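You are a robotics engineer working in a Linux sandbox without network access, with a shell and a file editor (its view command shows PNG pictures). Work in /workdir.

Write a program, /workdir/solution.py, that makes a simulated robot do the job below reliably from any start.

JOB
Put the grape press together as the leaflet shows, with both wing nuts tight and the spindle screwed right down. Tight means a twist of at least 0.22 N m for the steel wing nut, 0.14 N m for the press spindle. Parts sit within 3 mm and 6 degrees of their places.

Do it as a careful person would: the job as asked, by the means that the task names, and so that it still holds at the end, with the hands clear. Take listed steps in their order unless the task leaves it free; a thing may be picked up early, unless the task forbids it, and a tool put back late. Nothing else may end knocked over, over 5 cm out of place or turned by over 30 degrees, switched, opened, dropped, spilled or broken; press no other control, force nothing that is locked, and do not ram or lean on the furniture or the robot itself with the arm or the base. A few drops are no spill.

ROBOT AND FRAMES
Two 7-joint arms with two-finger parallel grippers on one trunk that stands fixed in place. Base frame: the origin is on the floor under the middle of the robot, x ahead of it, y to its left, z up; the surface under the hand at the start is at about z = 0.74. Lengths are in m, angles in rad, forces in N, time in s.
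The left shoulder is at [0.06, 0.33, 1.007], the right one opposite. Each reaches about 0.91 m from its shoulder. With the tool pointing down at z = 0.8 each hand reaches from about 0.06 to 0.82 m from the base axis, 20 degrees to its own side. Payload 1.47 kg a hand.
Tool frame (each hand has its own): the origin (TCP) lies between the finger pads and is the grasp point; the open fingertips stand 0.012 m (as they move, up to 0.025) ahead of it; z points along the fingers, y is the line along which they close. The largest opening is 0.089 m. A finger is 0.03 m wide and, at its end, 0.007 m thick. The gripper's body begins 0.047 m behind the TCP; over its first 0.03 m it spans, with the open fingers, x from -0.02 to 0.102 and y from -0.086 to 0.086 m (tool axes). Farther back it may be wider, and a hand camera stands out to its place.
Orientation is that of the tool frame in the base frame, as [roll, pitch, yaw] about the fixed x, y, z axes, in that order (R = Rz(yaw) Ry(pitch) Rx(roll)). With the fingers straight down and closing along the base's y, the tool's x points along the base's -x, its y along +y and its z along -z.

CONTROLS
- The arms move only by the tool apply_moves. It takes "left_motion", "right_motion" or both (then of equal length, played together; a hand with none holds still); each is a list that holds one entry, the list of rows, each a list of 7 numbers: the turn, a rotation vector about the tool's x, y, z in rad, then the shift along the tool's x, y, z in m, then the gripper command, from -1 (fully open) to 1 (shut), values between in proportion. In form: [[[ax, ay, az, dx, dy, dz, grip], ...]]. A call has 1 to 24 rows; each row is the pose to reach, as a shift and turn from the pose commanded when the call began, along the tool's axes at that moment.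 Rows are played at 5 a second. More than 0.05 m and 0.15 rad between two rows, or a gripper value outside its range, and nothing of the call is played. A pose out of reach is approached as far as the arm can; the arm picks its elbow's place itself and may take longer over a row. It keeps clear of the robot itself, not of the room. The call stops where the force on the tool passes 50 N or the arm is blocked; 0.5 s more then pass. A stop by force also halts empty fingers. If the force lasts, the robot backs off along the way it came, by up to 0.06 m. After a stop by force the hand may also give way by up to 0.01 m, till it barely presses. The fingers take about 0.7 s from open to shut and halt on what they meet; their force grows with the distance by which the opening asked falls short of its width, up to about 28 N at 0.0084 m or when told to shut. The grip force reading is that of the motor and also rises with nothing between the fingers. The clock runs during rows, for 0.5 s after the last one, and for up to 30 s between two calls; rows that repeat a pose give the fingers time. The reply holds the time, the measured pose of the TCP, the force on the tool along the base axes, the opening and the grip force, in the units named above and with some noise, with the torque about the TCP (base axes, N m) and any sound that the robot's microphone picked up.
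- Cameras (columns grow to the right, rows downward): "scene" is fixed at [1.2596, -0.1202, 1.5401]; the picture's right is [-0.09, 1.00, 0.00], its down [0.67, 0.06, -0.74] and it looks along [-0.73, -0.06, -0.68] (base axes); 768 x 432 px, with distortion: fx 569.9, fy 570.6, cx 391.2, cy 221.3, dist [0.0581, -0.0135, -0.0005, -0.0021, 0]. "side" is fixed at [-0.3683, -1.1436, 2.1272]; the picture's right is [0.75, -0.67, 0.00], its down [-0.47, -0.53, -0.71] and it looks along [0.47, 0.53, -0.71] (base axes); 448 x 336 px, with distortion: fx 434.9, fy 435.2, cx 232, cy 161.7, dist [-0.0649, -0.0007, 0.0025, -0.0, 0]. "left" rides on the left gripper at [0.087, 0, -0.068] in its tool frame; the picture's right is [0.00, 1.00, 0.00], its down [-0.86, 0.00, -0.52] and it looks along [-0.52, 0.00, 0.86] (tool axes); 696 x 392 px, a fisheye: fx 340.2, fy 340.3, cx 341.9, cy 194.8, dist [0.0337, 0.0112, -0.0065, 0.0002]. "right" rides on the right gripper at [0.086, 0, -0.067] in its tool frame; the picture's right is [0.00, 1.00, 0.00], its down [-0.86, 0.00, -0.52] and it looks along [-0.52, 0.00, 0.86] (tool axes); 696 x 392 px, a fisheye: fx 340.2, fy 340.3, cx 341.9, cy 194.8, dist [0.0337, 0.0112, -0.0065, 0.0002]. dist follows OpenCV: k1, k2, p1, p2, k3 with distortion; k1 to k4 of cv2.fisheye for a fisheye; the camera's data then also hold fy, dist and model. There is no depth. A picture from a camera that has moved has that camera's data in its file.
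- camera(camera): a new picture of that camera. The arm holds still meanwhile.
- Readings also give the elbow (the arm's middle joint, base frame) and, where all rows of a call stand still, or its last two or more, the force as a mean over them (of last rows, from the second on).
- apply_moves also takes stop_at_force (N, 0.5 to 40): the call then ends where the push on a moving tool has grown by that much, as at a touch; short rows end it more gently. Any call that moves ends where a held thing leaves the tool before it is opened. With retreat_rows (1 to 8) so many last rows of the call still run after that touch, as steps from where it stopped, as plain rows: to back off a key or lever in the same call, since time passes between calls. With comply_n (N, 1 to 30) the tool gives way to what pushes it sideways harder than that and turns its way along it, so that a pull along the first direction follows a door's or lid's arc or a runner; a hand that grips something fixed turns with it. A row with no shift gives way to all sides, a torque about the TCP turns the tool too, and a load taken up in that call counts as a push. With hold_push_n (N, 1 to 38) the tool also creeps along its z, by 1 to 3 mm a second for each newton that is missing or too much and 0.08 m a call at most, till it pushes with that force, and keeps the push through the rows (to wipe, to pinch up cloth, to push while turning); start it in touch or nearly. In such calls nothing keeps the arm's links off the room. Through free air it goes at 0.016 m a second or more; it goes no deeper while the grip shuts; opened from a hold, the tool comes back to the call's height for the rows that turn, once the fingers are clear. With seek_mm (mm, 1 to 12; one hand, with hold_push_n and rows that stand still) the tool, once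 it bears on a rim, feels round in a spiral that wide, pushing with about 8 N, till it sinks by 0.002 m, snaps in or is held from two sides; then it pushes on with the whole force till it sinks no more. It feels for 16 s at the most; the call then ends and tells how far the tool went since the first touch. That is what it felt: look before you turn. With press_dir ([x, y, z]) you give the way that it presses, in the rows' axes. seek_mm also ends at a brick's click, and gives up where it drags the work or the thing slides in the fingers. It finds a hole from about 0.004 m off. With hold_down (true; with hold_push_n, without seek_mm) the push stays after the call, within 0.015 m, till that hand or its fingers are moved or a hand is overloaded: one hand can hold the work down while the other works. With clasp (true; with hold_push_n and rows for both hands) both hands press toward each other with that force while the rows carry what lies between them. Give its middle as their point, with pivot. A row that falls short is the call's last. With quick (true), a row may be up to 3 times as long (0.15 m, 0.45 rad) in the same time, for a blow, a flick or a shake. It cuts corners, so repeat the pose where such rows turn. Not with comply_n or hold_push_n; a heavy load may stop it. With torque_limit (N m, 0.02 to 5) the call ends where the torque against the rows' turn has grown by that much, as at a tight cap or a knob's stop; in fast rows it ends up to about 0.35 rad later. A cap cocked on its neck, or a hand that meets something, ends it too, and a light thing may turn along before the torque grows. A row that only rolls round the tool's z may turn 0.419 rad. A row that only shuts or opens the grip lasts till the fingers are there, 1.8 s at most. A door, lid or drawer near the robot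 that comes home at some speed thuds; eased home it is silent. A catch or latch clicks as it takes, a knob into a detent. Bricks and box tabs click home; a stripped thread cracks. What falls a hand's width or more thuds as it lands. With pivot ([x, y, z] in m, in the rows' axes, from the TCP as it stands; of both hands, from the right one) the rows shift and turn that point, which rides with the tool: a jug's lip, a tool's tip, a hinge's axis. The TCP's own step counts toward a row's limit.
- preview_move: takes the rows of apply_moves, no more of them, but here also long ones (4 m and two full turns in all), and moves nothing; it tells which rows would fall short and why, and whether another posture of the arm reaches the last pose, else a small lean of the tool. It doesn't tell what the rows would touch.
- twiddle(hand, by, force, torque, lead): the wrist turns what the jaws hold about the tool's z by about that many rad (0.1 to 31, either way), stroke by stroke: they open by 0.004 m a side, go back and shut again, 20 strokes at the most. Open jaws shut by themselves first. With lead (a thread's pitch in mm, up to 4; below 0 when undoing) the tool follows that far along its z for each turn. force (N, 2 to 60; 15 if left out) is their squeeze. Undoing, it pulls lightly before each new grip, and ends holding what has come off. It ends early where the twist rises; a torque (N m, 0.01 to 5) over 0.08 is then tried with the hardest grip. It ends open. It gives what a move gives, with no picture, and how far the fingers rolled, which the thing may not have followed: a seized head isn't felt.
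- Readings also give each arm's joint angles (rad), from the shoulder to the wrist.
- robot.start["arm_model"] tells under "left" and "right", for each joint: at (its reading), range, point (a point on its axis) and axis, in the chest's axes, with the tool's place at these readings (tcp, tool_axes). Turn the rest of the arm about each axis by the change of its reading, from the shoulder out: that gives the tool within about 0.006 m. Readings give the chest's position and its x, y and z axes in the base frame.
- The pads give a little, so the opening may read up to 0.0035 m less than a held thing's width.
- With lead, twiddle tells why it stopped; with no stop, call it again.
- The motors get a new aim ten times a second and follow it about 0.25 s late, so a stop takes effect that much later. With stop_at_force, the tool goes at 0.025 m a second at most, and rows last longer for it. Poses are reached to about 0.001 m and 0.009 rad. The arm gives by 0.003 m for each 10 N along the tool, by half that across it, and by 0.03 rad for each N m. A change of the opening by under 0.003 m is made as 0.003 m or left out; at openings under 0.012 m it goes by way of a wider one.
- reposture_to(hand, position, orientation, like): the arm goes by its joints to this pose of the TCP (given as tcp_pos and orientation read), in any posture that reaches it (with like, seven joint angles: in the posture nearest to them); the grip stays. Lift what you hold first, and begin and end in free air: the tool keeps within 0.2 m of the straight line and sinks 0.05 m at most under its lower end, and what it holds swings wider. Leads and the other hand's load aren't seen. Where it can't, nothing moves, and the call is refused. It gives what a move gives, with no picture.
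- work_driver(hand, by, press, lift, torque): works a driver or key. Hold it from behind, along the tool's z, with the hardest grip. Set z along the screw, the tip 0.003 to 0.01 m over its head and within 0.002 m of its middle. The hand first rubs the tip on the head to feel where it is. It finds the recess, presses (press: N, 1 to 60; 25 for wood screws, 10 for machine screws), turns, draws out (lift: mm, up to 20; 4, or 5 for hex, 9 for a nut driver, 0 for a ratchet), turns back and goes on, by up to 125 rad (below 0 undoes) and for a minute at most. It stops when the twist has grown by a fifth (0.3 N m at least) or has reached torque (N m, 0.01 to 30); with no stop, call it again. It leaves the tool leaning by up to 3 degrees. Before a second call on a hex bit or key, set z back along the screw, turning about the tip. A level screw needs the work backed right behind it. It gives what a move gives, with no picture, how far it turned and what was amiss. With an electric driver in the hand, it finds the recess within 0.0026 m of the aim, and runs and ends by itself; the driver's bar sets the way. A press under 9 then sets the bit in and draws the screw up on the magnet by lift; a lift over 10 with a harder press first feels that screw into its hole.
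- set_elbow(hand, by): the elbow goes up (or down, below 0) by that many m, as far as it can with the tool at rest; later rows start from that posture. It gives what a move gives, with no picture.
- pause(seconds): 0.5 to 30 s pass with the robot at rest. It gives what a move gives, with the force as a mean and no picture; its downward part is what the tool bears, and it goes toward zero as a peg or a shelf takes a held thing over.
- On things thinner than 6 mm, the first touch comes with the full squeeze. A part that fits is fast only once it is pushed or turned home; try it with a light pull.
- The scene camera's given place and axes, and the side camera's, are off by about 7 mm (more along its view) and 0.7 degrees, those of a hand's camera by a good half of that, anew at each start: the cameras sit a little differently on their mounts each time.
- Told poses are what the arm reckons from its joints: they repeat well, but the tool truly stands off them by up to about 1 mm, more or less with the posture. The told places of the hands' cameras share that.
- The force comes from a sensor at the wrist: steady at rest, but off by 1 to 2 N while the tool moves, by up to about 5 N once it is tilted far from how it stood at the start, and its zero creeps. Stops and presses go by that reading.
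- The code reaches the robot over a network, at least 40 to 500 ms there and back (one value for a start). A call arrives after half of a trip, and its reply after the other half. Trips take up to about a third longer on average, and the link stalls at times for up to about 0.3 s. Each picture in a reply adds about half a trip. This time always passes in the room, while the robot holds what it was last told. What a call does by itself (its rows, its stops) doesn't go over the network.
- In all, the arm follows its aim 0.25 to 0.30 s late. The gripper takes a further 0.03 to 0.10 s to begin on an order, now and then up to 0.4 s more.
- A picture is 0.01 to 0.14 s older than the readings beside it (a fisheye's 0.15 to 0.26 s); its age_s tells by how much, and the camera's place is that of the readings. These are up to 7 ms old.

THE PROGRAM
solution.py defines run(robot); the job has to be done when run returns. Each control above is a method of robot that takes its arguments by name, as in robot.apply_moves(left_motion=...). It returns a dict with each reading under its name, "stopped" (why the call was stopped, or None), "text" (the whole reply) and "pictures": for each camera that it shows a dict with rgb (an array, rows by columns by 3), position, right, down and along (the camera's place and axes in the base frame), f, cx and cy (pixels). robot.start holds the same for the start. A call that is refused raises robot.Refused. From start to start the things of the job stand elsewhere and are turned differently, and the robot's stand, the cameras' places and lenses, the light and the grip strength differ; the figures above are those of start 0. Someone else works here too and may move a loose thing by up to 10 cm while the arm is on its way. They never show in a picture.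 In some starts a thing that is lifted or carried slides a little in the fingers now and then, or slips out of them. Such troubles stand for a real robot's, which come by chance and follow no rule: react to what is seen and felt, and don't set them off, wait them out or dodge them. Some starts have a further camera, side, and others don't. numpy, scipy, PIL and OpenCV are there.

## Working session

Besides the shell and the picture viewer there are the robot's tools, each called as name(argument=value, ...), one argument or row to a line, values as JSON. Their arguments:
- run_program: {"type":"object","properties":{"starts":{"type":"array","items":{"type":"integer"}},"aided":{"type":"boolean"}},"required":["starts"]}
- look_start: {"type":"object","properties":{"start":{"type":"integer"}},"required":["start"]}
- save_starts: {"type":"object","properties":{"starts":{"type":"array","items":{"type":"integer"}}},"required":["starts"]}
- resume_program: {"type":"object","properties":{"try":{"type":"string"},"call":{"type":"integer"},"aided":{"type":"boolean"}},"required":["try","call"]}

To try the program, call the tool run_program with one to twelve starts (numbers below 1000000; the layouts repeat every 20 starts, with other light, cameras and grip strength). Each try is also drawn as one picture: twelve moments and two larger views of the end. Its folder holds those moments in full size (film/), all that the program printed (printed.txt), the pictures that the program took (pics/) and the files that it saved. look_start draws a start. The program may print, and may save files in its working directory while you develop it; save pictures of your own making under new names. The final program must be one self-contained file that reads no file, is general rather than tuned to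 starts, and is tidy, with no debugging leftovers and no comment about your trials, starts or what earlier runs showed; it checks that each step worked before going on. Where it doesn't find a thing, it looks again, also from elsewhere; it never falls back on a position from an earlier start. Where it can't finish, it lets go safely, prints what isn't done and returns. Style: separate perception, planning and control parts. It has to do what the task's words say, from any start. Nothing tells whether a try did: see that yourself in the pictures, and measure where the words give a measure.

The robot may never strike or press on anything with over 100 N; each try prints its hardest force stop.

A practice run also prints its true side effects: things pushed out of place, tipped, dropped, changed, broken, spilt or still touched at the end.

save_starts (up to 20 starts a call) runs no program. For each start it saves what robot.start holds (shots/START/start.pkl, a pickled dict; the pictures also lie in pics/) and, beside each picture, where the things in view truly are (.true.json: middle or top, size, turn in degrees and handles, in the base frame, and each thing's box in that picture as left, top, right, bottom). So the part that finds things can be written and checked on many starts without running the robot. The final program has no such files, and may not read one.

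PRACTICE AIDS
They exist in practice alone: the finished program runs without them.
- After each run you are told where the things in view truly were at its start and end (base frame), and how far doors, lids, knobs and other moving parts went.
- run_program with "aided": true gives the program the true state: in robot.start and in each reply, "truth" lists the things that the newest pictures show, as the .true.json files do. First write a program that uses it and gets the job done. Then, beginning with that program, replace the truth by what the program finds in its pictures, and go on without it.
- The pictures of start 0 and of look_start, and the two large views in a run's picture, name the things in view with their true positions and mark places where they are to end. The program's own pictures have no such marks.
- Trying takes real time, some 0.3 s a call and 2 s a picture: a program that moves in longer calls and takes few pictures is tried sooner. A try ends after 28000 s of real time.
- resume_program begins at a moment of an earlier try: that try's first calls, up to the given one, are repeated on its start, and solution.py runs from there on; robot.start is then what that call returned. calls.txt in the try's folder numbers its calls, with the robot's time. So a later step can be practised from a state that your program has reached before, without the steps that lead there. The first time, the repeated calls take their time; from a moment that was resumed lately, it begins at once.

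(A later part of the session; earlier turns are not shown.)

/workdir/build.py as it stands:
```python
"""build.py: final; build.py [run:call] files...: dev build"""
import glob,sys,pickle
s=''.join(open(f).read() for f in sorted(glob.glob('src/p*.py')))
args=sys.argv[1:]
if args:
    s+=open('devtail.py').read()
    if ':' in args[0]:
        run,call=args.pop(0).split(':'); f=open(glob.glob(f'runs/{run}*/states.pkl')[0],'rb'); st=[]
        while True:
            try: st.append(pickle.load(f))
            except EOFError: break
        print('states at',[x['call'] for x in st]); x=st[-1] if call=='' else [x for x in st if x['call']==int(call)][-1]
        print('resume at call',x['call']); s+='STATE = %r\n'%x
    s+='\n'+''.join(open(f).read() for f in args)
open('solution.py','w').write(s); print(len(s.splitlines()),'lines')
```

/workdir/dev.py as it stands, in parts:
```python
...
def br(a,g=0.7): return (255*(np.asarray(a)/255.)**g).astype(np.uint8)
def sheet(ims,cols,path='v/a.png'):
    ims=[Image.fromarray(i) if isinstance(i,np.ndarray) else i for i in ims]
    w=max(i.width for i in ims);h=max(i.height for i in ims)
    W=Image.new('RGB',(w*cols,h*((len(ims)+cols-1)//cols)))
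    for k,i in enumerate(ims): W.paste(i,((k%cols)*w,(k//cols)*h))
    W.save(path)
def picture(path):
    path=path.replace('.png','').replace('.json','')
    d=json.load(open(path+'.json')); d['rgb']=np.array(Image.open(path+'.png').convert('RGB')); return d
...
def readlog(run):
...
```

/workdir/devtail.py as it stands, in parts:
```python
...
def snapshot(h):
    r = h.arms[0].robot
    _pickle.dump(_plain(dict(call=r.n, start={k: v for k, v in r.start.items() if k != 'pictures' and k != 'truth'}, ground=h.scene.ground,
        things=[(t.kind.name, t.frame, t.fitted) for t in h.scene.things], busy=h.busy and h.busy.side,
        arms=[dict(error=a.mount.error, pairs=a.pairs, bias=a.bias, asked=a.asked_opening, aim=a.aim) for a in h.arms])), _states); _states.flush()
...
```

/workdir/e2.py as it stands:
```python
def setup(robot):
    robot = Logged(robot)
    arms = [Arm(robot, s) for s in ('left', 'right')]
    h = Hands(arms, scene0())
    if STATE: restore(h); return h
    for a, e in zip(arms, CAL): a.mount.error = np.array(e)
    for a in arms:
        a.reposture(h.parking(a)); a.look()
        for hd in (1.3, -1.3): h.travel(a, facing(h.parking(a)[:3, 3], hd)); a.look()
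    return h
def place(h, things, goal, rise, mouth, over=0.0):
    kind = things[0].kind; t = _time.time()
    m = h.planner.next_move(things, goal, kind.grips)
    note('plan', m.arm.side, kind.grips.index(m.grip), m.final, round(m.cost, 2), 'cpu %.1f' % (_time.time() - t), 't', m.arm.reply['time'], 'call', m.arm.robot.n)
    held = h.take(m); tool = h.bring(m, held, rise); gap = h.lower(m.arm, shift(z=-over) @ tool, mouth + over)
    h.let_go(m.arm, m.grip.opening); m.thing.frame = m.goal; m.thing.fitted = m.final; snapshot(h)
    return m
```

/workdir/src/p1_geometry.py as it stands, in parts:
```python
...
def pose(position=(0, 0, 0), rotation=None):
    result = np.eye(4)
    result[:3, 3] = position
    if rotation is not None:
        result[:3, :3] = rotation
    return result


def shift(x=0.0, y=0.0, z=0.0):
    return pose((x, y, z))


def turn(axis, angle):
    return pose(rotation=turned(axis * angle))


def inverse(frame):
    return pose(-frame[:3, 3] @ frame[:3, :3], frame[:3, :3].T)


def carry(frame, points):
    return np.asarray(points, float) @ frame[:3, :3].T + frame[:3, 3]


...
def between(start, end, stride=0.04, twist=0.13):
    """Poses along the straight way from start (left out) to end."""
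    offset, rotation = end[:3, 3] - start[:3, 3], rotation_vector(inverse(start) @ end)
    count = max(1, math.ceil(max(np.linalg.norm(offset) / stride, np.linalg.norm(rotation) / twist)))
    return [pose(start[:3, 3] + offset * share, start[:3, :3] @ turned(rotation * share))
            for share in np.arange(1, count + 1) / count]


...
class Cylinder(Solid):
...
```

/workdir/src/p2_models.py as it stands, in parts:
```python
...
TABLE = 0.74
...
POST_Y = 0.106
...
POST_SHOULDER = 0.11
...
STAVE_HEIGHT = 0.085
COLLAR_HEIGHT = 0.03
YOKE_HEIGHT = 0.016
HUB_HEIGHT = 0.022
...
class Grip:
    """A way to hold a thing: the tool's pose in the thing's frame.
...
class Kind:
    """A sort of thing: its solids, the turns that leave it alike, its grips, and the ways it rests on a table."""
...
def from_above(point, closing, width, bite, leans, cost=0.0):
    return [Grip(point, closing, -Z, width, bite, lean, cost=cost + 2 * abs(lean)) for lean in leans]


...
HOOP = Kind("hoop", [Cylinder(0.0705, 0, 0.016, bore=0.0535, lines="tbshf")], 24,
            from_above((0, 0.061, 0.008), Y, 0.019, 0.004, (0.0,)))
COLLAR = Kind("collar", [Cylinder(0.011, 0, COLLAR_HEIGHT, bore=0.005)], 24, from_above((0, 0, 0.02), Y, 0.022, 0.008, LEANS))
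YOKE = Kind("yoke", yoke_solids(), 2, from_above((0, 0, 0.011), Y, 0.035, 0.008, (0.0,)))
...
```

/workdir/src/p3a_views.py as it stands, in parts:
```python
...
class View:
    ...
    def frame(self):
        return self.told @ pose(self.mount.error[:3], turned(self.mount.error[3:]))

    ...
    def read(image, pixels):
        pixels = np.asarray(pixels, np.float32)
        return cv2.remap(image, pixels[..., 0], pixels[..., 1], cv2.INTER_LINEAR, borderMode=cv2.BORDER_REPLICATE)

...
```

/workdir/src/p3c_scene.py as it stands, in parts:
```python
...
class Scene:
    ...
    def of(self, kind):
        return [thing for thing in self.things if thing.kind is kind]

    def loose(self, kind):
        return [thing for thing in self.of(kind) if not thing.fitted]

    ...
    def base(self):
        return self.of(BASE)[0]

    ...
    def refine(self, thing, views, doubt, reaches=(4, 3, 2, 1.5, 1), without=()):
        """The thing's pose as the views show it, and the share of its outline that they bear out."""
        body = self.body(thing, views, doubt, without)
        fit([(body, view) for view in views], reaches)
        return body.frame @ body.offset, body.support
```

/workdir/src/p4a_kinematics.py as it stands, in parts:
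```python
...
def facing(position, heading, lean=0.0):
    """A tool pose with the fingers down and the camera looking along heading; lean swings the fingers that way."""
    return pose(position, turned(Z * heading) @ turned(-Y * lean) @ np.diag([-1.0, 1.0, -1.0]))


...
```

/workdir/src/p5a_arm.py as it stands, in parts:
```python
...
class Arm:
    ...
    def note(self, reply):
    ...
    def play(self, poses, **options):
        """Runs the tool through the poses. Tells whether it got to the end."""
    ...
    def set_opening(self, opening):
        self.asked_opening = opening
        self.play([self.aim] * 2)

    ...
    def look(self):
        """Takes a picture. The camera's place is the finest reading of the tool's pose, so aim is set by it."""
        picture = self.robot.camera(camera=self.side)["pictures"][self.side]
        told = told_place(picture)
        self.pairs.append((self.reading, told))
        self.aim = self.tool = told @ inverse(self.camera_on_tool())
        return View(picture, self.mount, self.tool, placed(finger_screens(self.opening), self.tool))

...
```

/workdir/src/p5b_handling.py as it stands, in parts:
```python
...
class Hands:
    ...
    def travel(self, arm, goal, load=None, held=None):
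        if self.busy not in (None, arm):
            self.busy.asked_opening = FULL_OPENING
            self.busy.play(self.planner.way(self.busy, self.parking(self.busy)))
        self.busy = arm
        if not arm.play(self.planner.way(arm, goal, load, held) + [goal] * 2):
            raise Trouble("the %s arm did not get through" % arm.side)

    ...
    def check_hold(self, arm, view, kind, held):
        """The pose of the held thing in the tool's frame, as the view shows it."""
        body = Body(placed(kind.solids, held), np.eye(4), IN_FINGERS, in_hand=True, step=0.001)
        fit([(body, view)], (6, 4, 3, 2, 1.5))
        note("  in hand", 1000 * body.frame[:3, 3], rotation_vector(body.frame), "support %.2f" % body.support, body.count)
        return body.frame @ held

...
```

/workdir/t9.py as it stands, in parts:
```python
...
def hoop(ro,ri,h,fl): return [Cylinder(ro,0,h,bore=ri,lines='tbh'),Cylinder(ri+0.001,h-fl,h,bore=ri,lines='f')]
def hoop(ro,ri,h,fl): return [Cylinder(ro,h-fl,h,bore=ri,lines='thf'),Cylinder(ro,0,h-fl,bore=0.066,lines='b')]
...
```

View /workdir/v/a.png

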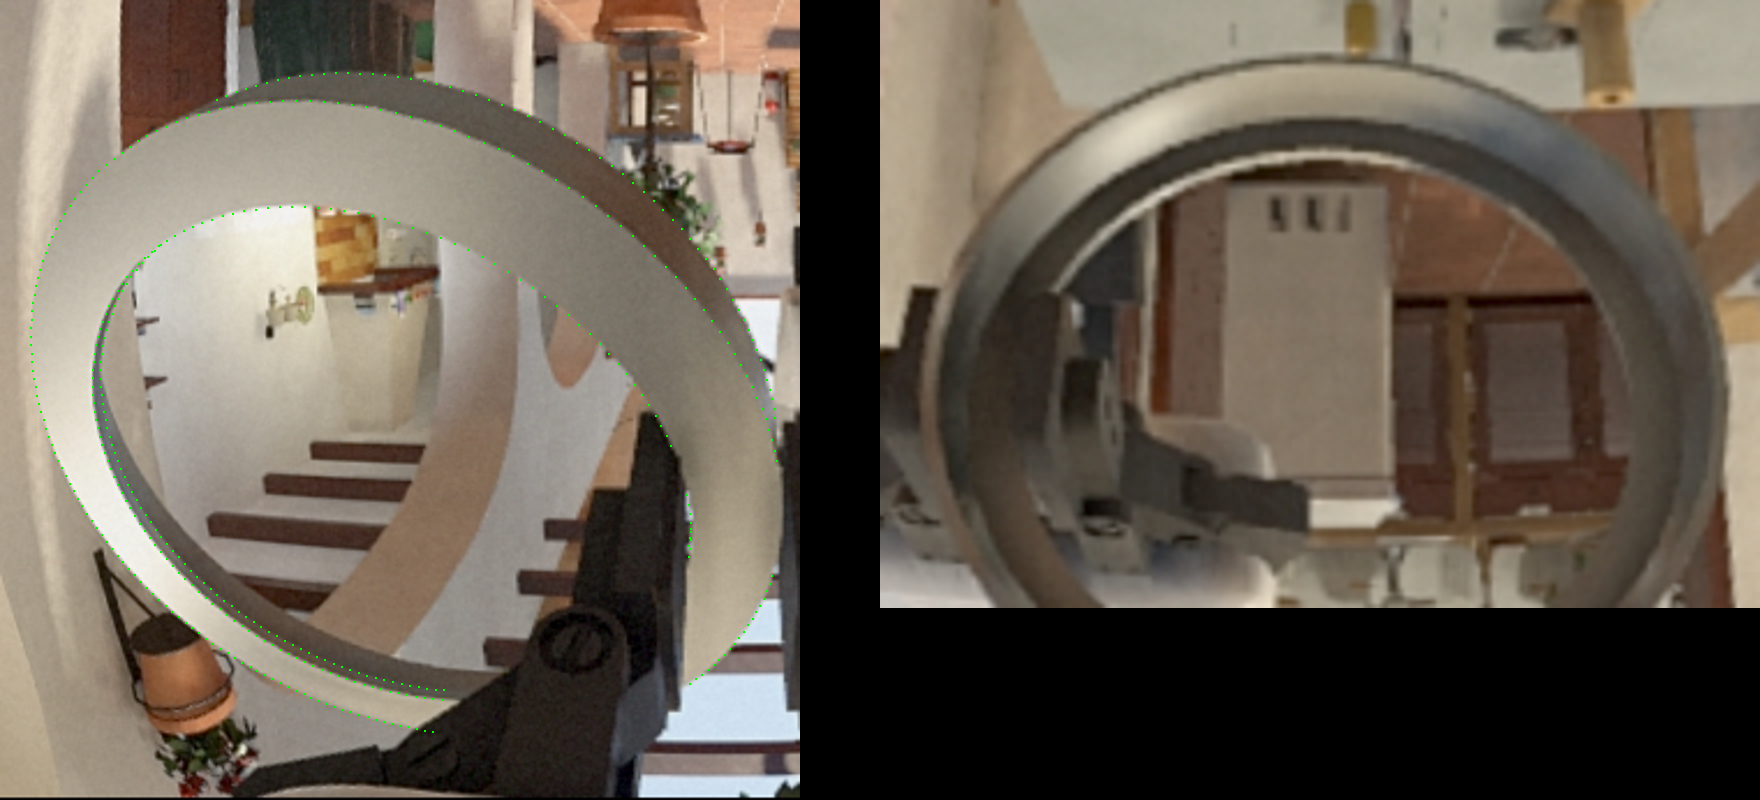

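```bash
cd /workdir && python3 - <<'EOF'
p='src/p2_models.py'; s=open(p).read()
a=s.index('HOOP = '); b=s.index('COLLAR = ')
s=s[:a]+'''HOOP = Kind("hoop", [Cylinder(0.0705, HOOP_SKIRT, 0.016, bore=0.0558, lines="thf"),
                     Cylinder(0.0705, 0, HOOP_SKIRT, bore=0.067, lines="bs")], 24,
            from_above((0, 0.0625, 0.01), Y, 0.016, 0.004, (0.0,)))
'''+s[b:]
s=s.replace('COLLAR_HEIGHT = 0.03\n','HOOP_SKIRT = 0.013\nCOLLAR_HEIGHT = 0.03\n')
open(p,'w').write(s)
EOF
cat > e4.py <<'EOF'
def run(robot):
    h = setup(robot); sc = h.scene; B = sc.base.frame; L, R = h.arms
    m = place(h, sc.loose(HOOP), B @ shift(z=0.11), 0.03, 0.006, 0.0); m.thing.frame = B @ shift(z=0.102)
    h.travel(m.arm, shift(z=0.04) @ m.arm.aim); f, s = sc.refine(m.thing, [m.arm.look()], (.001, .001, .003, .03, .03, 0)); note('hoop', (inverse(B) @ f)[:3], s)
    for sd in (1, -1): place(h, sc.loose(COLLAR), B @ shift(0, sd * POST_Y, POST_SHOULDER), 0.078, 0.0625, 0.001)
    place(h, sc.loose(YOKE), B @ shift(z=0.14) @ turn(Z, math.pi / 2), 0.048, 0.0325, 0.001)
    a = h.busy
    for hd in (math.pi, math.pi / 2):
        h.travel(a, facing(carry(B, (0, 0, 0.25)), hd)); a.look()
    snapshot(h)
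EOF
python3 build.py 009: s0.py e2.py e4.py; (cd /tmp; python3 /workdir/fake.py; grep plan notes.txt)
```

```text
states at [28, 42, 55, 68, 81, 93, 105, 119, 131, 143, 156, 169, 183]
resume at call 183
1119 lines
plan right 0 True 0.77 cpu 0.1 t 0.0 call 183
plan right 0 True 0.32 cpu 0.8 t 21.3 call 197
plan right 1 True 0.73 cpu 0.3 t 43.99999999999999 call 210
plan right 0 True 0.4 cpu 0.0 t 65.7 call 223
```

resume_program(
  try="009_start0",
  call=183,
)

```text
start 0: the program crashed; ended at 429 s after 7 calls; force stops 0; side effects: none; picture: runs/011_start0/film.png
truly, at the start (base frame, m): oak stave middle [0.385, 0.109, 0.796], turned -86.0 degrees; oak stave middle [0.389, 0.061, 0.796], turned -86.0 degrees; oak stave middle [0.392, 0.013, 0.796], turned -86.0 degrees; oak stave middle [0.445, 0.113, 0.796], turned -86.0 degrees; oak stave middle [0.449, 0.065, 0.796], turned -86.0 degrees; oak stave middle [0.452, 0.017, 0.796], turned -86.0 degrees; oak stave middle [0.495, -0.383, 0.796], turned -103.0 degrees; oak stave middle [0.484, -0.429, 0.796], turned -103.0 degrees; oak stave middle [0.473, -0.476, 0.796], turned -103.0 degrees; oak stave middle [0.554, -0.397, 0.796], turned -103.0 degrees; oak stave middle [0.542, -0.443, 0.796], turned -103.0 degrees; oak stave middle [0.531, -0.49, 0.796], turned -103.0 degrees; pressing plate middle [0.593, 0.241, 0.773], turned 109.0 degrees; basket hoop middle [0.618, 0.059, 0.748], turned -89.0 degrees; press yoke middle [0.391, -0.185, 0.751], turned -91.0 degrees; brass collar middle [0.767, -0.475, 0.755], turned -53.0 degrees
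truly, at the end (base frame, m): oak stave middle [0.631, -0.185, 0.812], turned 105.0 degrees; oak stave middle [0.631, -0.215, 0.812], turned -105.0 degrees; oak stave middle [0.616, -0.241, 0.812], turned -135.0 degrees; oak stave middle [0.616, -0.159, 0.812], turned 135.0 degrees; oak stave middle [0.59, -0.144, 0.812], turned 165.0 degrees; oak stave middle [0.59, -0.256, 0.812], turned -165.0 degrees; oak stave middle [0.534, -0.159, 0.812], turned -135.0 degrees; oak stave middle [0.534, -0.241, 0.812], turned -45.0 degrees; oak stave middle [0.56, -0.256, 0.812], turned -15.0 degrees; oak stave middle [0.519, -0.215, 0.812], turned 105.0 degrees; oak stave middle [0.519, -0.185, 0.812], turned 76.0 degrees; oak stave middle [0.56, -0.144, 0.812], turned 15.0 degrees; pressing plate middle [0.575, -0.2, 0.803], turned 110.0 degrees; basket hoop middle [0.671, -0.022, 0.748], turned -92.0 degrees; press yoke middle [0.391, -0.185, 0.751], turned -91.0 degrees; brass collar middle [0.767, -0.475, 0.755], turned -53.0 degrees
Traceback (most recent call last):
  File "solution.py", line 1112, in run
    m = place(h, sc.loose(HOOP), B @ shift(z=0.11), 0.03, 0.006, 0.0); m.thing.frame = B @ shift(z=0.102)
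  File "solution.py", line 1107, in place
    held = h.take(m); tool = h.bring(m, held, rise); gap = h.lower(m.arm, shift(z=-over) @ tool, mouth + over)
                             ~~~~~~~^^^^^^^^^^^^^^^
  File "solution.py", line 1001, in bring
    self.travel(arm, self.over(arm, goal @ inverse(held), rise), thing, held)
    ~~~~~~~~~~~^^^^^^^^^^^^^^^^^^^^^^^^^^^^^^^^^^^^^^^^^^^^^^^^^^^^^^^^^^^^^^
  File "solution.py", line 965, in travel
    raise Trouble("the %s arm did not get through" % arm.side)
<run_path>.Trouble: the right arm did not get through
```

```bash
cd /workdir; R=$(ls -d runs/* | tail -1); cat $R/notes.txt | cut -c1-130; python3 - <<'EOF'
from dev import *
f=sorted(glob.glob(sorted(glob.glob('runs/*'))[-1]+'/pics/*.png'))
sheet([br(picture(f[i])['rgb']) for i in (2,4,6,8,9,10)],2)
EOF
```

```text
plan right 0 True 0.77 cpu 0.1 t 414.3 call 183
take hoop right moved [ 0.46  -0.936  1.283] support 0.89
  width 0.0159 force [-0.04  0.05  0.  ]
  lifted 0.0159 force [ 0.2  0.  -3.2] [-0.17 -0.06  0.01]
  [190] apply_moves stopped in row 7 (right hand): the held thing left the tool; the comma Traceback (most recent call last):
  File "<stdin>", line 3, in <module>
IndexError: list index out of range
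```

```bash
cd /workdir && python3 - <<'EOF'
from dev import *
L=readlog('runs/011_start0')
for n,k,r in L[-3:]:
    print(n,{a:b for a,b in r.items() if a not in ('pictures','arm_model') and not a.startswith('left') and a!='text'})
print(np.array(L[-1][1]['right_motion'][0])[:9])
print(L[-1][2]['text'][:600])
EOF
ls runs/011_start0/film
```

```text
apply_moves {'stopped': None, 'time': 424.5, 'right_tcp_pos': [0.649, 0.0042, 0.7719], 'right_orientation': [-3.14, 0.0, 0.52], 'right_wrist_force': [-0.2, 0.2, 0.2], 'right_mean force': [-0.04, 0.05, 0.0], 'right_ft_torque': [-0.06, 0.07, -0.02], 'right_width': 0.0159, 'right_grip_force': 27.9, 'right_joint angles': [0.501, 0.955, 0.024, 1.173, -0.021, 1.016, 0.005], 'right_elbow': [0.296, -0.2002, 1.1341], "right joints allow a turn about the tool's z of": [3.316, -3.316], 'chest position': [-0.0001, 0.0001, 1.007], 'chest axes': [[1.0, 0.0, 0.0], [0.0, 1.0, 0.0], [0.0, 0.0, 1.0]], 'real': 9.960490942001343, 'call': 188}
apply_moves {'stopped': None, 'time': 426.5, 'right_tcp_pos': [0.6488, 0.005, 0.8003], 'right_orientation': [3.139, 0.0, 0.52], 'right_wrist_force': [0.2, 0.0, -3.2], 'right_ft_torque': [-0.17, -0.06, 0.01], 'right_width': 0.0159, 'right_grip_force': 28.3, 'right_joint angles': [0.503, 0.915, 0.024, 1.161, -0.024, 1.066, 0.009], 'right_elbow': [0.291, -0.201, 1.1439], "right joints allow a turn about the tool's z of": [3.316, -3.316], 'chest position': [0.0, 0.0001, 1.007], 'chest axes': [[1.0, 0.0, -0.0001], [0.0, 1.0, 0.0], [0.0001, 0.0, 1.0]], 'real': 12.843475580215454, 'call': 189}
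apply_moves {'stopped': 'stopped in row 7 (right hand): the held thing left the tool; the commanded pose is now the measured one', 'time': 428.9, 'right_tcp_pos': [0.6483, -0.0098, 0.9724], 'right_orientation': [-3.14, -0.001, 0.536], 'right_wrist_force': [0.2, 0.1, -0.3], 'right_ft_torque': [-0.02, 0.03, 0.01], 'right_width': 0.0, 'right_grip_force': 22.8, 'right_joint angles': [0.482, 0.787, 0.035, 0.885, -0.024, 1.468, -0.028], 'right_elbow': [0.2762, -0.2149, 1.1771], "right joints allow a turn about the tool's z of": [3.316, -3.142], 'chest position': [-0.0001, 0.0001, 1.007], 'chest axes': [[1.0, 0.0, 0.0], [0.0, 1.0, 0.0], [0.0, 0.0, 1.0]], 'stopped in row 7 (right hand)': 'the held thing left the tool; the commanded pose is now the measured one', 'real': 16.763739347457886, 'call': 190}
[[ 0.      0.      0.     -0.     -0.     -0.0341  1.    ]
 [ 0.      0.      0.     -0.     -0.     -0.0683  1.    ]
 [ 0.      0.      0.     -0.     -0.     -0.1024  1.    ]
 [ 0.      0.      0.     -0.     -0.     -0.1366  1.    ]
 [ 0.      0.      0.     -0.     -0.     -0.1707  1.    ]
 [ 0.      0.      0.     -0.     -0.     -0.1707  1.    ]
 [-0.      0.     -0.0443 -0.0249  0.0334 -0.1707  1.    ]
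 [-0.      0.     -0.0887 -0.0498  0.0669 -0.1707  1.    ]
 [-0.      0.     -0.133  -0.0746  0.1003 -0.1707  1.    ]]
time: 428.9
left_tcp_pos: [0.396, 0.5484, 1.083]
left_orientation: [-3.14, 0.002, 0.003]
left_wrist_force: [0.5, -0.4, -0.8]
left_ft_torque: [0.06, 0.06, -0.01]
left_width: 0.0888
left_grip_force: 0.1
left_joint angles: [-0.243, -0.274, -0.283, 1.981, -0.079, 1.426, -0.499]
left_elbow: [0.026, 0.3371, 1.303]
right_tcp_pos: [0.6483, -0.0098, 0.9724]
right_orientation: [-3.14, -0.001, 0.536]
right_wrist_force: [0.2, 0.1, -0.3]
right_ft_torque: [-0.02, 0.03, 0.01]
right_width: 0.0
right_grip_force: 22.8
right_joint angles: [0.482, 0.787, 0.035, 0.885, -0.024, 1.468, -0.028]
right_elbow: [0.2762, 
00_413s.png
01_413s.png
02_413s.png
03_413s.png
04_413s.png
05_413s.png
06_429s.png
07_429s.png
08_429s.png
09_429s.png
10_429s.png
11_429s.png
```

```bash
cd /workdir && sed -i 's/from_above((0, 0.0625, 0.01), Y, 0.016, 0.004, (0.0,)))/from_above((0, 0.0625, 0.01), Y, 0.016, 0.0075, (0.0,)))/' src/p2_models.py && sed -i 's/B @ shift(z=0.11), 0.03, 0.006, 0.0)/B @ shift(z=0.113), 0.03, 0.006, 0.0)/' e4.py && python3 build.py 009: s0.py e2.py e4.py
cat > last.sh <<'EOF'
#!/bin/bash
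# last.sh: notes of the newest run; picture indices as arguments make v/a.png
cd /workdir; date; R=$(ls -d runs/* | tail -1); cat $R/notes.txt | cut -c1-${W:-150}
python3 - "$R" "$@" <<'PY'
from dev import *
f=sorted(glob.glob(sys.argv[1]+'/pics/*.png'),key=lambda p:int(os.path.basename(p).split('_')[0])); print(len(f),'pictures')
ix=[int(a) for a in sys.argv[2:] if -len(f)<=int(a)<len(f)]
if ix: sheet([br(picture(f[i])['rgb']) for i in ix],2)
PY
EOF
chmod +x last.sh
```

```text
states at [28, 42, 55, 68, 81, 93, 105, 119, 131, 143, 156, 169, 183]
resume at call 183
1119 lines
```

resume_program(
  try="009_start0",
  call=183,
)

```text
start 0: the program ran to its end; ended at 525 s after 55 calls; force stops 0; side effects: none; picture: runs/012_start0/film.png
truly, at the start (base frame, m): oak stave middle [0.385, 0.109, 0.796], turned -86.0 degrees; oak stave middle [0.389, 0.061, 0.796], turned -86.0 degrees; oak stave middle [0.392, 0.013, 0.796], turned -86.0 degrees; oak stave middle [0.445, 0.113, 0.796], turned -86.0 degrees; oak stave middle [0.449, 0.065, 0.796], turned -86.0 degrees; oak stave middle [0.452, 0.017, 0.796], turned -86.0 degrees; oak stave middle [0.495, -0.383, 0.796], turned -103.0 degrees; oak stave middle [0.484, -0.429, 0.796], turned -103.0 degrees; oak stave middle [0.473, -0.476, 0.796], turned -103.0 degrees; oak stave middle [0.554, -0.397, 0.796], turned -103.0 degrees; oak stave middle [0.542, -0.443, 0.796], turned -103.0 degrees; oak stave middle [0.531, -0.49, 0.796], turned -103.0 degrees; pressing plate middle [0.593, 0.241, 0.773], turned 109.0 degrees; basket hoop middle [0.618, 0.059, 0.748], turned -89.0 degrees; press yoke middle [0.391, -0.185, 0.751], turned -91.0 degrees; brass collar middle [0.767,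 -0.475, 0.755], turned -53.0 degrees
truly, at the end (base frame, m): oak stave middle [0.631, -0.185, 0.812], turned 105.0 degrees; oak stave middle [0.631, -0.215, 0.812], turned -105.0 degrees; oak stave middle [0.616, -0.241, 0.812], turned -135.0 degrees; oak stave middle [0.616, -0.159, 0.812], turned 135.0 degrees; oak stave middle [0.59, -0.144, 0.812], turned 165.0 degrees; oak stave middle [0.59, -0.256, 0.812], turned -165.0 degrees; oak stave middle [0.534, -0.159, 0.812], turned -135.0 degrees; oak stave middle [0.534, -0.241, 0.812], turned -45.0 degrees; oak stave middle [0.56, -0.256, 0.812], turned -15.0 degrees; oak stave middle [0.519, -0.215, 0.812], turned 105.0 degrees; oak stave middle [0.519, -0.185, 0.812], turned 76.0 degrees; oak stave middle [0.56, -0.144, 0.812], turned 15.0 degrees; pressing plate middle [0.575, -0.2, 0.803], turned 110.0 degrees; basket hoop middle [0.622, 0.057, 0.748], turned -88.0 degrees; press yoke middle [0.575, -0.2, 0.891], turned -90.0 degrees; brass collar middle [0.576, -0.306, 0.865], turned -31.0 degrees
```

```bash
/workdir/last.sh 2 4 6 8 9 10
```

```text
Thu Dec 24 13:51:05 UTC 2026
plan right 0 True 0.81 cpu 0.1 t 414.3 call 183
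take hoop right moved [ 0.328 -0.962  1.263] support 0.91
  width 0.0159 force [ 0.36 -0.01  0.  ]
  [189] apply_moves stopped in row 2 (right hand): the held thing left the tool; the comma 
  lifted 0.0000 force [ 0.5  0.  -0.2] [-0.01  0.06  0.  ]
  in hand [0.501 0.006 0.28 ] [-0.    -0.003  0.   ] support 0.57 894
  base moved [ 0.103 -0.414 -0.002] support 0.88
  lowered [0.523 0.053 0.189] [ 0.5  0.1 -0.2] None
hoop [[ 1.    -0.    -0.022 -0.001]
 [-0.     1.    -0.014  0.001]
 [ 0.022  0.014  1.     0.1  ]] 0.4609756097560976
plan right 0 True 0.32 cpu 0.8 t 439.2 call 197
take collar right moved [-0.945 -0.525 -0.172] support 0.77
  width 0.0219 force [ 0.25  0.11 -0.05]
  lifted 0.0219 force [-0.1  0.5 -0.8] [-0.06 -0.01  0.01]
  in hand [-0.035  0.011  0.08 ] [-0.    -0.004  0.   ] support 0.96 120
  base moved [ 0.305 -0.266 -0.174] support 0.83
  lowered [0.189 0.455 1.469] [-0.1 -0.2  1.5] None
plan right 1 True 0.73 cpu 0.3 t 468.4 call 210
take collar right moved [ 0.44  -0.645 -0.209] support 0.82
  width 0.0219 force [ 0.17 -0.18 -0.03]
  lifted 0.0219 force [ 0.1 -0.1 -1.5] [-0.01 -0.01  0.  ]
  in hand [-0.29   0.009 -0.022] [-0.001 -0.004 -0.   ] support 0.91 120
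  base moved [ 0.125 -0.44  -0.058] support 0.86
  [220] apply_moves stopped in row 4 (right hand): the force on the tool changed by as muc 
  lowered [ 0.08   0.15  61.009] [-1.8 -0.4 -1.7] stopped in row 4 (right hand): the force on the tool changed by as much as was asked; the commanded 
plan right 0 True 0.4 cpu 0.0 t 491.5 call 222
take yoke right moved [0.691 0.12  0.077] support 0.84
  width 0.0340 force [-0.21 -0.06  0.01]
  lifted 0.0340 force [ 0.2 -0.1 -5.8] [0.   0.01 0.  ]
  in hand [-0.301  0.057  0.248] [-0.001  0.008  0.002] support 0.87 437
  base moved [-0.047 -0.335 -0.065] support 0.82
  lowered [0.588 0.538 1.102] [ 0.1 -0.3 -4.2] None
11 pictures
```

```bash
cd /workdir && cat > e5.py <<'EOF'
def run(robot):
    h = setup(robot); sc = h.scene; L, R = h.arms; hoop = sc.of(HOOP)[0]; a = R
    for hd, bite, lift in ((3.66, 0.0135, 0.003), (3.66, 0.0135, 0.028), (3.66, 0.010, 0.028), (3.14, 0.0135, 0.028), (2.6, 0.0135, 0.028), (4.2, 0.0135, 0.028), (3.4, 0.0135, 0.028), (3.4, 0.007, 0.028)):
        g = Grip((0, 0.0625, 0.016), Y, -Z, 0.016, bite); a.asked_opening = g.opening
        T = lambda: pose(hoop.frame[:3, 3] * (1, 1, 0) + Z * TABLE) @ turn(Z, hd) @ g.tool
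        h.travel(a, shift(z=0.06) @ T()); hoop.frame, s = sc.refine(hoop, [a.look()], (0.01, 0.01, 0, 0, 0, 0), (12, 8, 4, 3, 2, 1.5))
        t = T(); a.play(between(a.aim, shift(z=0.02) @ t)); a.play(between(a.aim, t, 0.005) + [t], stop_at_force=5); a.set_opening(0)
        note(hd, bite, lift, hoop.frame[:3, 3], 's %.2f' % s, 'z', 1000 * (a.tool - t)[:3, 3], 'w', a.opening, a.force, a.torque)
        ok = a.play(between(t, shift(z=0.028) @ t, lift) + [shift(z=0.028) @ t] * 2); note('   up', ok, a.opening, a.force, a.torque)
        if ok:
            up = a.aim; ok = a.play([shift(z=0.03) @ up, up] * 3 + [up] * 10); note('   shaken', ok, a.opening, a.force, a.torque)
        if ok:
            h.check_hold(a, a.look(), HOOP, inverse(g.tool)); a.play(between(a.aim, t, 0.005), stop_at_force=5)
        a.set_opening(g.opening); a.play([shift(z=0.03) @ a.aim])
EOF
python3 build.py s0.py e2.py e5.py
```

```text
1122 lines
```

run_program(
  starts=[0,20],
)

```text
start 0: the program ran to its end; ended at 201 s after 101 calls; force stops 0; side effects: none; picture: runs/013_start0/film.png
truly, at the start (base frame, m): oak stave middle [0.385, 0.109, 0.796], turned -86.0 degrees; oak stave middle [0.389, 0.061, 0.796], turned -86.0 degrees; oak stave middle [0.392, 0.013, 0.796], turned -86.0 degrees; oak stave middle [0.445, 0.113, 0.796], turned -86.0 degrees; oak stave middle [0.449, 0.065, 0.796], turned -86.0 degrees; oak stave middle [0.452, 0.017, 0.796], turned -86.0 degrees; oak stave middle [0.495, -0.383, 0.796], turned -103.0 degrees; oak stave middle [0.484, -0.429, 0.796], turned -103.0 degrees; oak stave middle [0.473, -0.476, 0.796], turned -103.0 degrees; oak stave middle [0.554, -0.397, 0.796], turned -103.0 degrees; oak stave middle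 [0.542, -0.443, 0.796], turned -103.0 degrees; oak stave middle [0.531, -0.49, 0.796], turned -103.0 degrees; pressing plate middle [0.593, 0.241, 0.773], turned 109.0 degrees; basket hoop middle [0.618, 0.059, 0.748], turned -89.0 degrees; press yoke middle [0.391, -0.185, 0.751], turned -91.0 degrees; brass collar middle [0.767, -0.475, 0.755], turned -53.0 degrees
truly, at the end (base frame, m): oak stave middle [0.385, 0.109, 0.796], turned -86.0 degrees; oak stave middle [0.389, 0.061, 0.796], turned -86.0 degrees; oak stave middle [0.392, 0.013, 0.796], turned -86.0 degrees; oak stave middle [0.445, 0.113, 0.796], turned -86.0 degrees; oak stave middle [0.449, 0.065, 0.796], turned -86.0 degrees; oak stave middle [0.452, 0.017, 0.796], turned -86.0 degrees; oak stave middle [0.495, -0.383, 0.796], turned -103.0 degrees; oak stave middle [0.484, -0.429, 0.796], turned -103.0 degrees; oak stave middle [0.473, -0.476, 0.796], turned -103.0 degrees; oak stave middle [0.554, -0.397, 0.796], turned -103.0 degrees; oak stave middle [0.542, -0.443, 0.796], turned -103.0 degrees; oak stave middle [0.531, -0.49, 0.796], turned -103.0 degrees; pressing plate middle [0.593, 0.241, 0.773], turned 109.0 degrees; basket hoop middle [0.613, 0.06, 0.748], turned -87.0 degrees; press yoke middle [0.391, -0.185, 0.751], turned -91.0 degrees; brass collar middle [0.767, -0.475, 0.755], turned -53.0 degrees

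start 20: the program ran to its end; ended at 222 s after 104 calls; force stops 0; side effects: none; picture: runs/013_start20/film.png
truly, at the start (base frame, m): oak stave middle [0.385, 0.109, 0.796], turned -86.0 degrees; oak stave middle [0.389, 0.061, 0.796], turned -86.0 degrees; oak stave middle [0.392, 0.013, 0.796], turned -86.0 degrees; oak stave middle [0.445, 0.113, 0.796], turned -86.0 degrees; oak stave middle [0.449, 0.065, 0.796], turned -86.0 degrees; oak stave middle [0.452, 0.018, 0.796], turned -86.0 degrees; oak stave middle [0.495, -0.383, 0.796], turned -103.0 degrees; oak stave middle [0.484, -0.429, 0.796], turned -103.0 degrees; oak stave middle [0.473, -0.476, 0.796], turned -103.0 degrees; oak stave middle [0.554, -0.397, 0.796], turned -103.0 degrees; oak stave middle [0.543, -0.443, 0.796], turned -103.0 degrees; oak stave middle [0.531, -0.49, 0.796], turned -103.0 degrees; pressing plate middle [0.593, 0.241, 0.773], turned 109.0 degrees; basket hoop middle [0.618, 0.059, 0.748], turned -89.0 degrees; press yoke middle [0.391, -0.185, 0.751], turned -91.0 degrees; brass collar middle [0.767, -0.475, 0.755], turned -53.0 degrees
truly, at the end (base frame, m): oak stave middle [0.385, 0.109, 0.796], turned -86.0 degrees; oak stave middle [0.389, 0.061, 0.796], turned -86.0 degrees; oak stave middle [0.392, 0.013, 0.796], turned -86.0 degrees; oak stave middle [0.445, 0.113, 0.796], turned -86.0 degrees; oak stave middle [0.449, 0.065, 0.796], turned -86.0 degrees; oak stave middle [0.452, 0.018, 0.796], turned -86.0 degrees; oak stave middle [0.495, -0.383, 0.796], turned -103.0 degrees; oak stave middle [0.484, -0.429, 0.796], turned -103.0 degrees; oak stave middle [0.473, -0.476, 0.796], turned -103.0 degrees; oak stave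 middle [0.554, -0.397, 0.796], turned -103.0 degrees; oak stave middle [0.543, -0.443, 0.796], turned -103.0 degrees; oak stave middle [0.531, -0.49, 0.796], turned -103.0 degrees; pressing plate middle [0.593, 0.241, 0.773], turned 109.0 degrees; basket hoop middle [0.69, 0.09, 0.748], turned -93.0 degrees; press yoke middle [0.391, -0.185, 0.751], turned -91.0 degrees; brass collar middle [0.767, -0.475, 0.755], turned -53.0 degrees
```

```bash
cd /workdir; cat runs/013_start0/notes.txt runs/013_start20/notes.txt | cut -c1-140
```

```text
3.66 0.0135 0.003 [0.618 0.058 0.74 ] s 0.83 z [0.019 0.009 0.243] w 0.0159 [ 0.2  -0.12 -0.02] [-0.04 -0.06 -0.03]
   up True 0.0159 [-0.05 -0.19 -3.05] [-0.13 -0.1  -0.01]
   shaken True 0.0159 [ 0.11 -0.09 -3.09] [-0.14 -0.07  0.  ]
  in hand [-0.271  0.043 -0.93 ] [ 0.003 -0.007 -0.   ] support 0.97 890
3.66 0.0135 0.028 [0.618 0.058 0.74 ] s 0.88 z [ 0.509 -0.309  0.241] w 0.0159 [0.17 0.14 0.03] [-0.06 -0.02  0.  ]
   up True 0.0159 [ 0.11 -0.31 -2.89] [-0.12 -0.04  0.  ]
   shaken True 0.0159 [ 0.27  0.03 -3.31] [-0.14 -0.06 -0.01]
  in hand [-0.298  0.05  -1.099] [ 0.004 -0.008 -0.   ] support 0.97 887
3.66 0.01 0.028 [0.616 0.058 0.74 ] s 0.89 z [-0.09   0.104  0.141] w 0.0159 [ 0.38 -0.31  0.16] [ 0.    0.05 -0.04]
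   up True 0.0159 [ 0.04 -0.04 -2.6 ] [-0.16 -0.06 -0.01]
   shaken True 0.0159 [ 0.25 -0.14 -2.99] [-0.13 -0.07  0.01]
  in hand [-0.263  0.036 -0.773] [ 0.001 -0.009 -0.   ] support 0.96 900
3.14 0.0135 0.028 [0.616 0.058 0.74 ] s 0.87 z [ 0.437 -0.081  0.742] w 0.0159 [0.4  0.2  0.52] [-0.17 -0.04  0.02]
   up True 0.0159 [-0.05 -0.1  -2.64] [-0.17  0.02  0.  ]
   shaken True 0.0159 [ 0.22 -0.13 -3.24] [-0.17  0.03  0.  ]
  in hand [-0.261  0.056 -0.59 ] [ 0.003 -0.003 -0.   ] support 0.97 898
2.6 0.0135 0.028 [0.615 0.058 0.74 ] s 0.88 z [ 0.28  -0.032  0.836] w 0.0159 [ 0.28 -0.35  0.34] [-0.09  0.1  -0.03]
   up True 0.0159 [ 0.04 -0.11 -2.67] [-0.13  0.09  0.  ]
   shaken True 0.0159 [ 0.17  0.03 -3.05] [-0.14  0.12  0.  ]
  in hand [-0.238  0.045 -0.821] [ 0.003 -0.009 -0.   ] support 0.95 892
4.2 0.0135 0.028 [0.615 0.059 0.74 ] s 0.90 z [ 0.12   0.292 -0.065] w 0.0159 [ 0.15 -0.09  0.22] [-0.05 -0.09 -0.06]
  [77] apply_moves stopped in row 4 (right hand): the held thing left the tool; the comma 
   up False 0.0 [ 0.13 -0.24 -0.28] [0.   0.07 0.  ]
3.4 0.0135 0.028 [0.614 0.06  0.74 ] s 0.89 z [ 0.301  0.275 -0.365] w 0.0159 [ 0.22 -0.18  0.11] [-0.11 -0.04 -0.06]
   up True 0.0159 [ 0.06 -0.06 -2.82] [-0.18 -0.03  0.  ]
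   shaken True 0.0159 [ 0.19  0.   -3.2 ] [-0.17 -0.06 -0.01]
  in hand [-0.216  0.048 -1.81 ] [ 0.004 -0.009 -0.   ] support 0.96 882
3.4 0.007 0.028 [0.614 0.059 0.74 ] s 0.89 z [ 0.184 -0.158 -0.163] w 0.0159 [-0.04 -0.06  0.28] [ 0.02 -0.02 -0.07]
   up True 0.0159 [ 0.02 -0.05 -2.75] [-0.13 -0.03 -0.01]
   shaken True 0.0165 [ 0.19 -0.11 -3.06] [-0.16 -0.03  0.  ]
  in hand [-0.474  0.032 -0.581] [-0.006 -0.002 -0.   ] support 0.98 911
  [19] apply_moves stopped in row 4 (right hand): the force on the tool changed by as muc 
3.66 0.0135 0.003 [0.623 0.056 0.74 ] s 0.47 z [ 0.029  0.875 14.111] w 0.0 [-0.03  0.07  0.  ] [-0.01  0.    0.01]
   up True 0.0 [ 0.12 -0.12 -0.2 ] [0.   0.01 0.01]
   shaken True 0.0 [ 0.06 -0.01 -0.26] [0.01 0.02 0.01]
  in hand [-0.015 -0.    -0.187] [ 0.    -0.002 -0.   ] support 0.12 892
  [30] apply_moves stopped in row 4 (right hand): the force on the tool changed by as muc 
3.66 0.0135 0.028 [0.622 0.057 0.74 ] s 0.07 z [-0.742  0.771 12.52 ] w 0.0 [-0.05 -0.12  0.04] [ 0.02 -0.02  0.02]
   up True 0.0 [-0.05 -0.01  0.07] [0.02 0.01 0.01]
   shaken True 0.0 [ 0.02 -0.02 -0.22] [-0.01 -0.03  0.01]
  in hand [-0.504 -0.    -0.533] [ 0.001 -0.009 -0.   ] support 0.14 887
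  [41] apply_moves stopped in row 5 (right hand): the force on the tool changed by as muc 
3.66 0.01 0.028 [0.622 0.058 0.74 ] s 0.06 z [-0.449  0.603 10.62 ] w 0.0 [-0.15 -0.01  0.31] [-0.01 -0.03  0.01]
   up True 0.0 [-0.08  0.    0.07] [-0.03 -0.01  0.01]
   shaken True 0.0 [ 0.09 -0.21 -0.21] [0.03 0.   0.01]
  in hand [ 0.348  0.001 -0.549] [ 0.001 -0.006  0.   ] support 0.12 895
3.14 0.0135 0.028 [0.623 0.057 0.74 ] s 0.05 z [-0.41  -0.422  0.617] w 0.0 [-0.07  0.1   0.03] [ 0.02 -0.03  0.02]
   up True 0.0 [-0.1  -0.12  0.08] [0.02 0.01 0.01]
   shaken True 0.0 [-0.02  0.1  -0.17] [-0.04  0.    0.01]
  in hand [-0.442  0.001 -1.085] [ 0.001 -0.018 -0.   ] support 0.10 885
2.6 0.0135 0.028 [0.622 0.056 0.74 ] s 0.09 z [ 0.158 -0.237 -0.485] w 0.0 [-0.03 -0.04  0.23] [ 0.   -0.03  0.02]
   up True 0.0 [-0.07 -0.1   0.1 ] [0.   0.   0.01]
   shaken True 0.0 [ 0.06 -0.29  0.  ] [0.07 0.01 0.01]
  in hand [ 0.098 -0.    -0.031] [0.    0.002 0.   ] support 0.08 893
  [75] apply_moves stopped in row 4 (right hand): the force on the tool changed by as muc 
4.2 0.0135 0.028 [0.622 0.056 0.74 ] s 0.08 z [ 0.424  0.525 14.312] w 0.0 [-0.1  -0.26  0.29] [0.03 0.   0.02]
   up True 0.0 [ 0.01 -0.13  0.12] [ 0.04 -0.01  0.02]
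   shaken True 0.0 [ 0.07 -0.11 -0.11] [0.04 0.01 0.02]
  in hand [ 0.262 -0.002 -0.029] [ 0.    -0.002  0.   ] support 0.11 892
  [80] apply_moves stopped in row 6 (right hand): the force on the tool changed by as muc 
3.4 0.0135 0.028 [0.623 0.057 0.74 ] s 0.06 z [-0.144 -0.162  0.214] w 0.0 [-0.06 -0.1   0.27] [ 0.04 -0.02  0.02]
   up True 0.0 [-0.16 -0.17  0.12] [-0.01  0.02  0.02]
   shaken True 0.0 [ 0.05 -0.15 -0.07] [0.03 0.   0.02]
  in hand [-0.363  0.002 -0.56 ] [ 0.    -0.012 -0.   ] support 0.11 887
3.4 0.007 0.028 [0.623 0.055 0.74 ] s 0.06 z [ 0.098 -0.145 -0.087] w 0.0 [ 0.03 -0.16  0.05] [0.04 0.01 0.02]
   up True 0.0 [-0.13 -0.27  0.14] [ 0.05 -0.02  0.02]
   shaken True 0.0 [ 0.07 -0.03 -0.1 ] [0.01 0.   0.01]
  in hand [-0.365 -0.    -1.215] [ 0.001 -0.017 -0.   ] support 0.10 890
```

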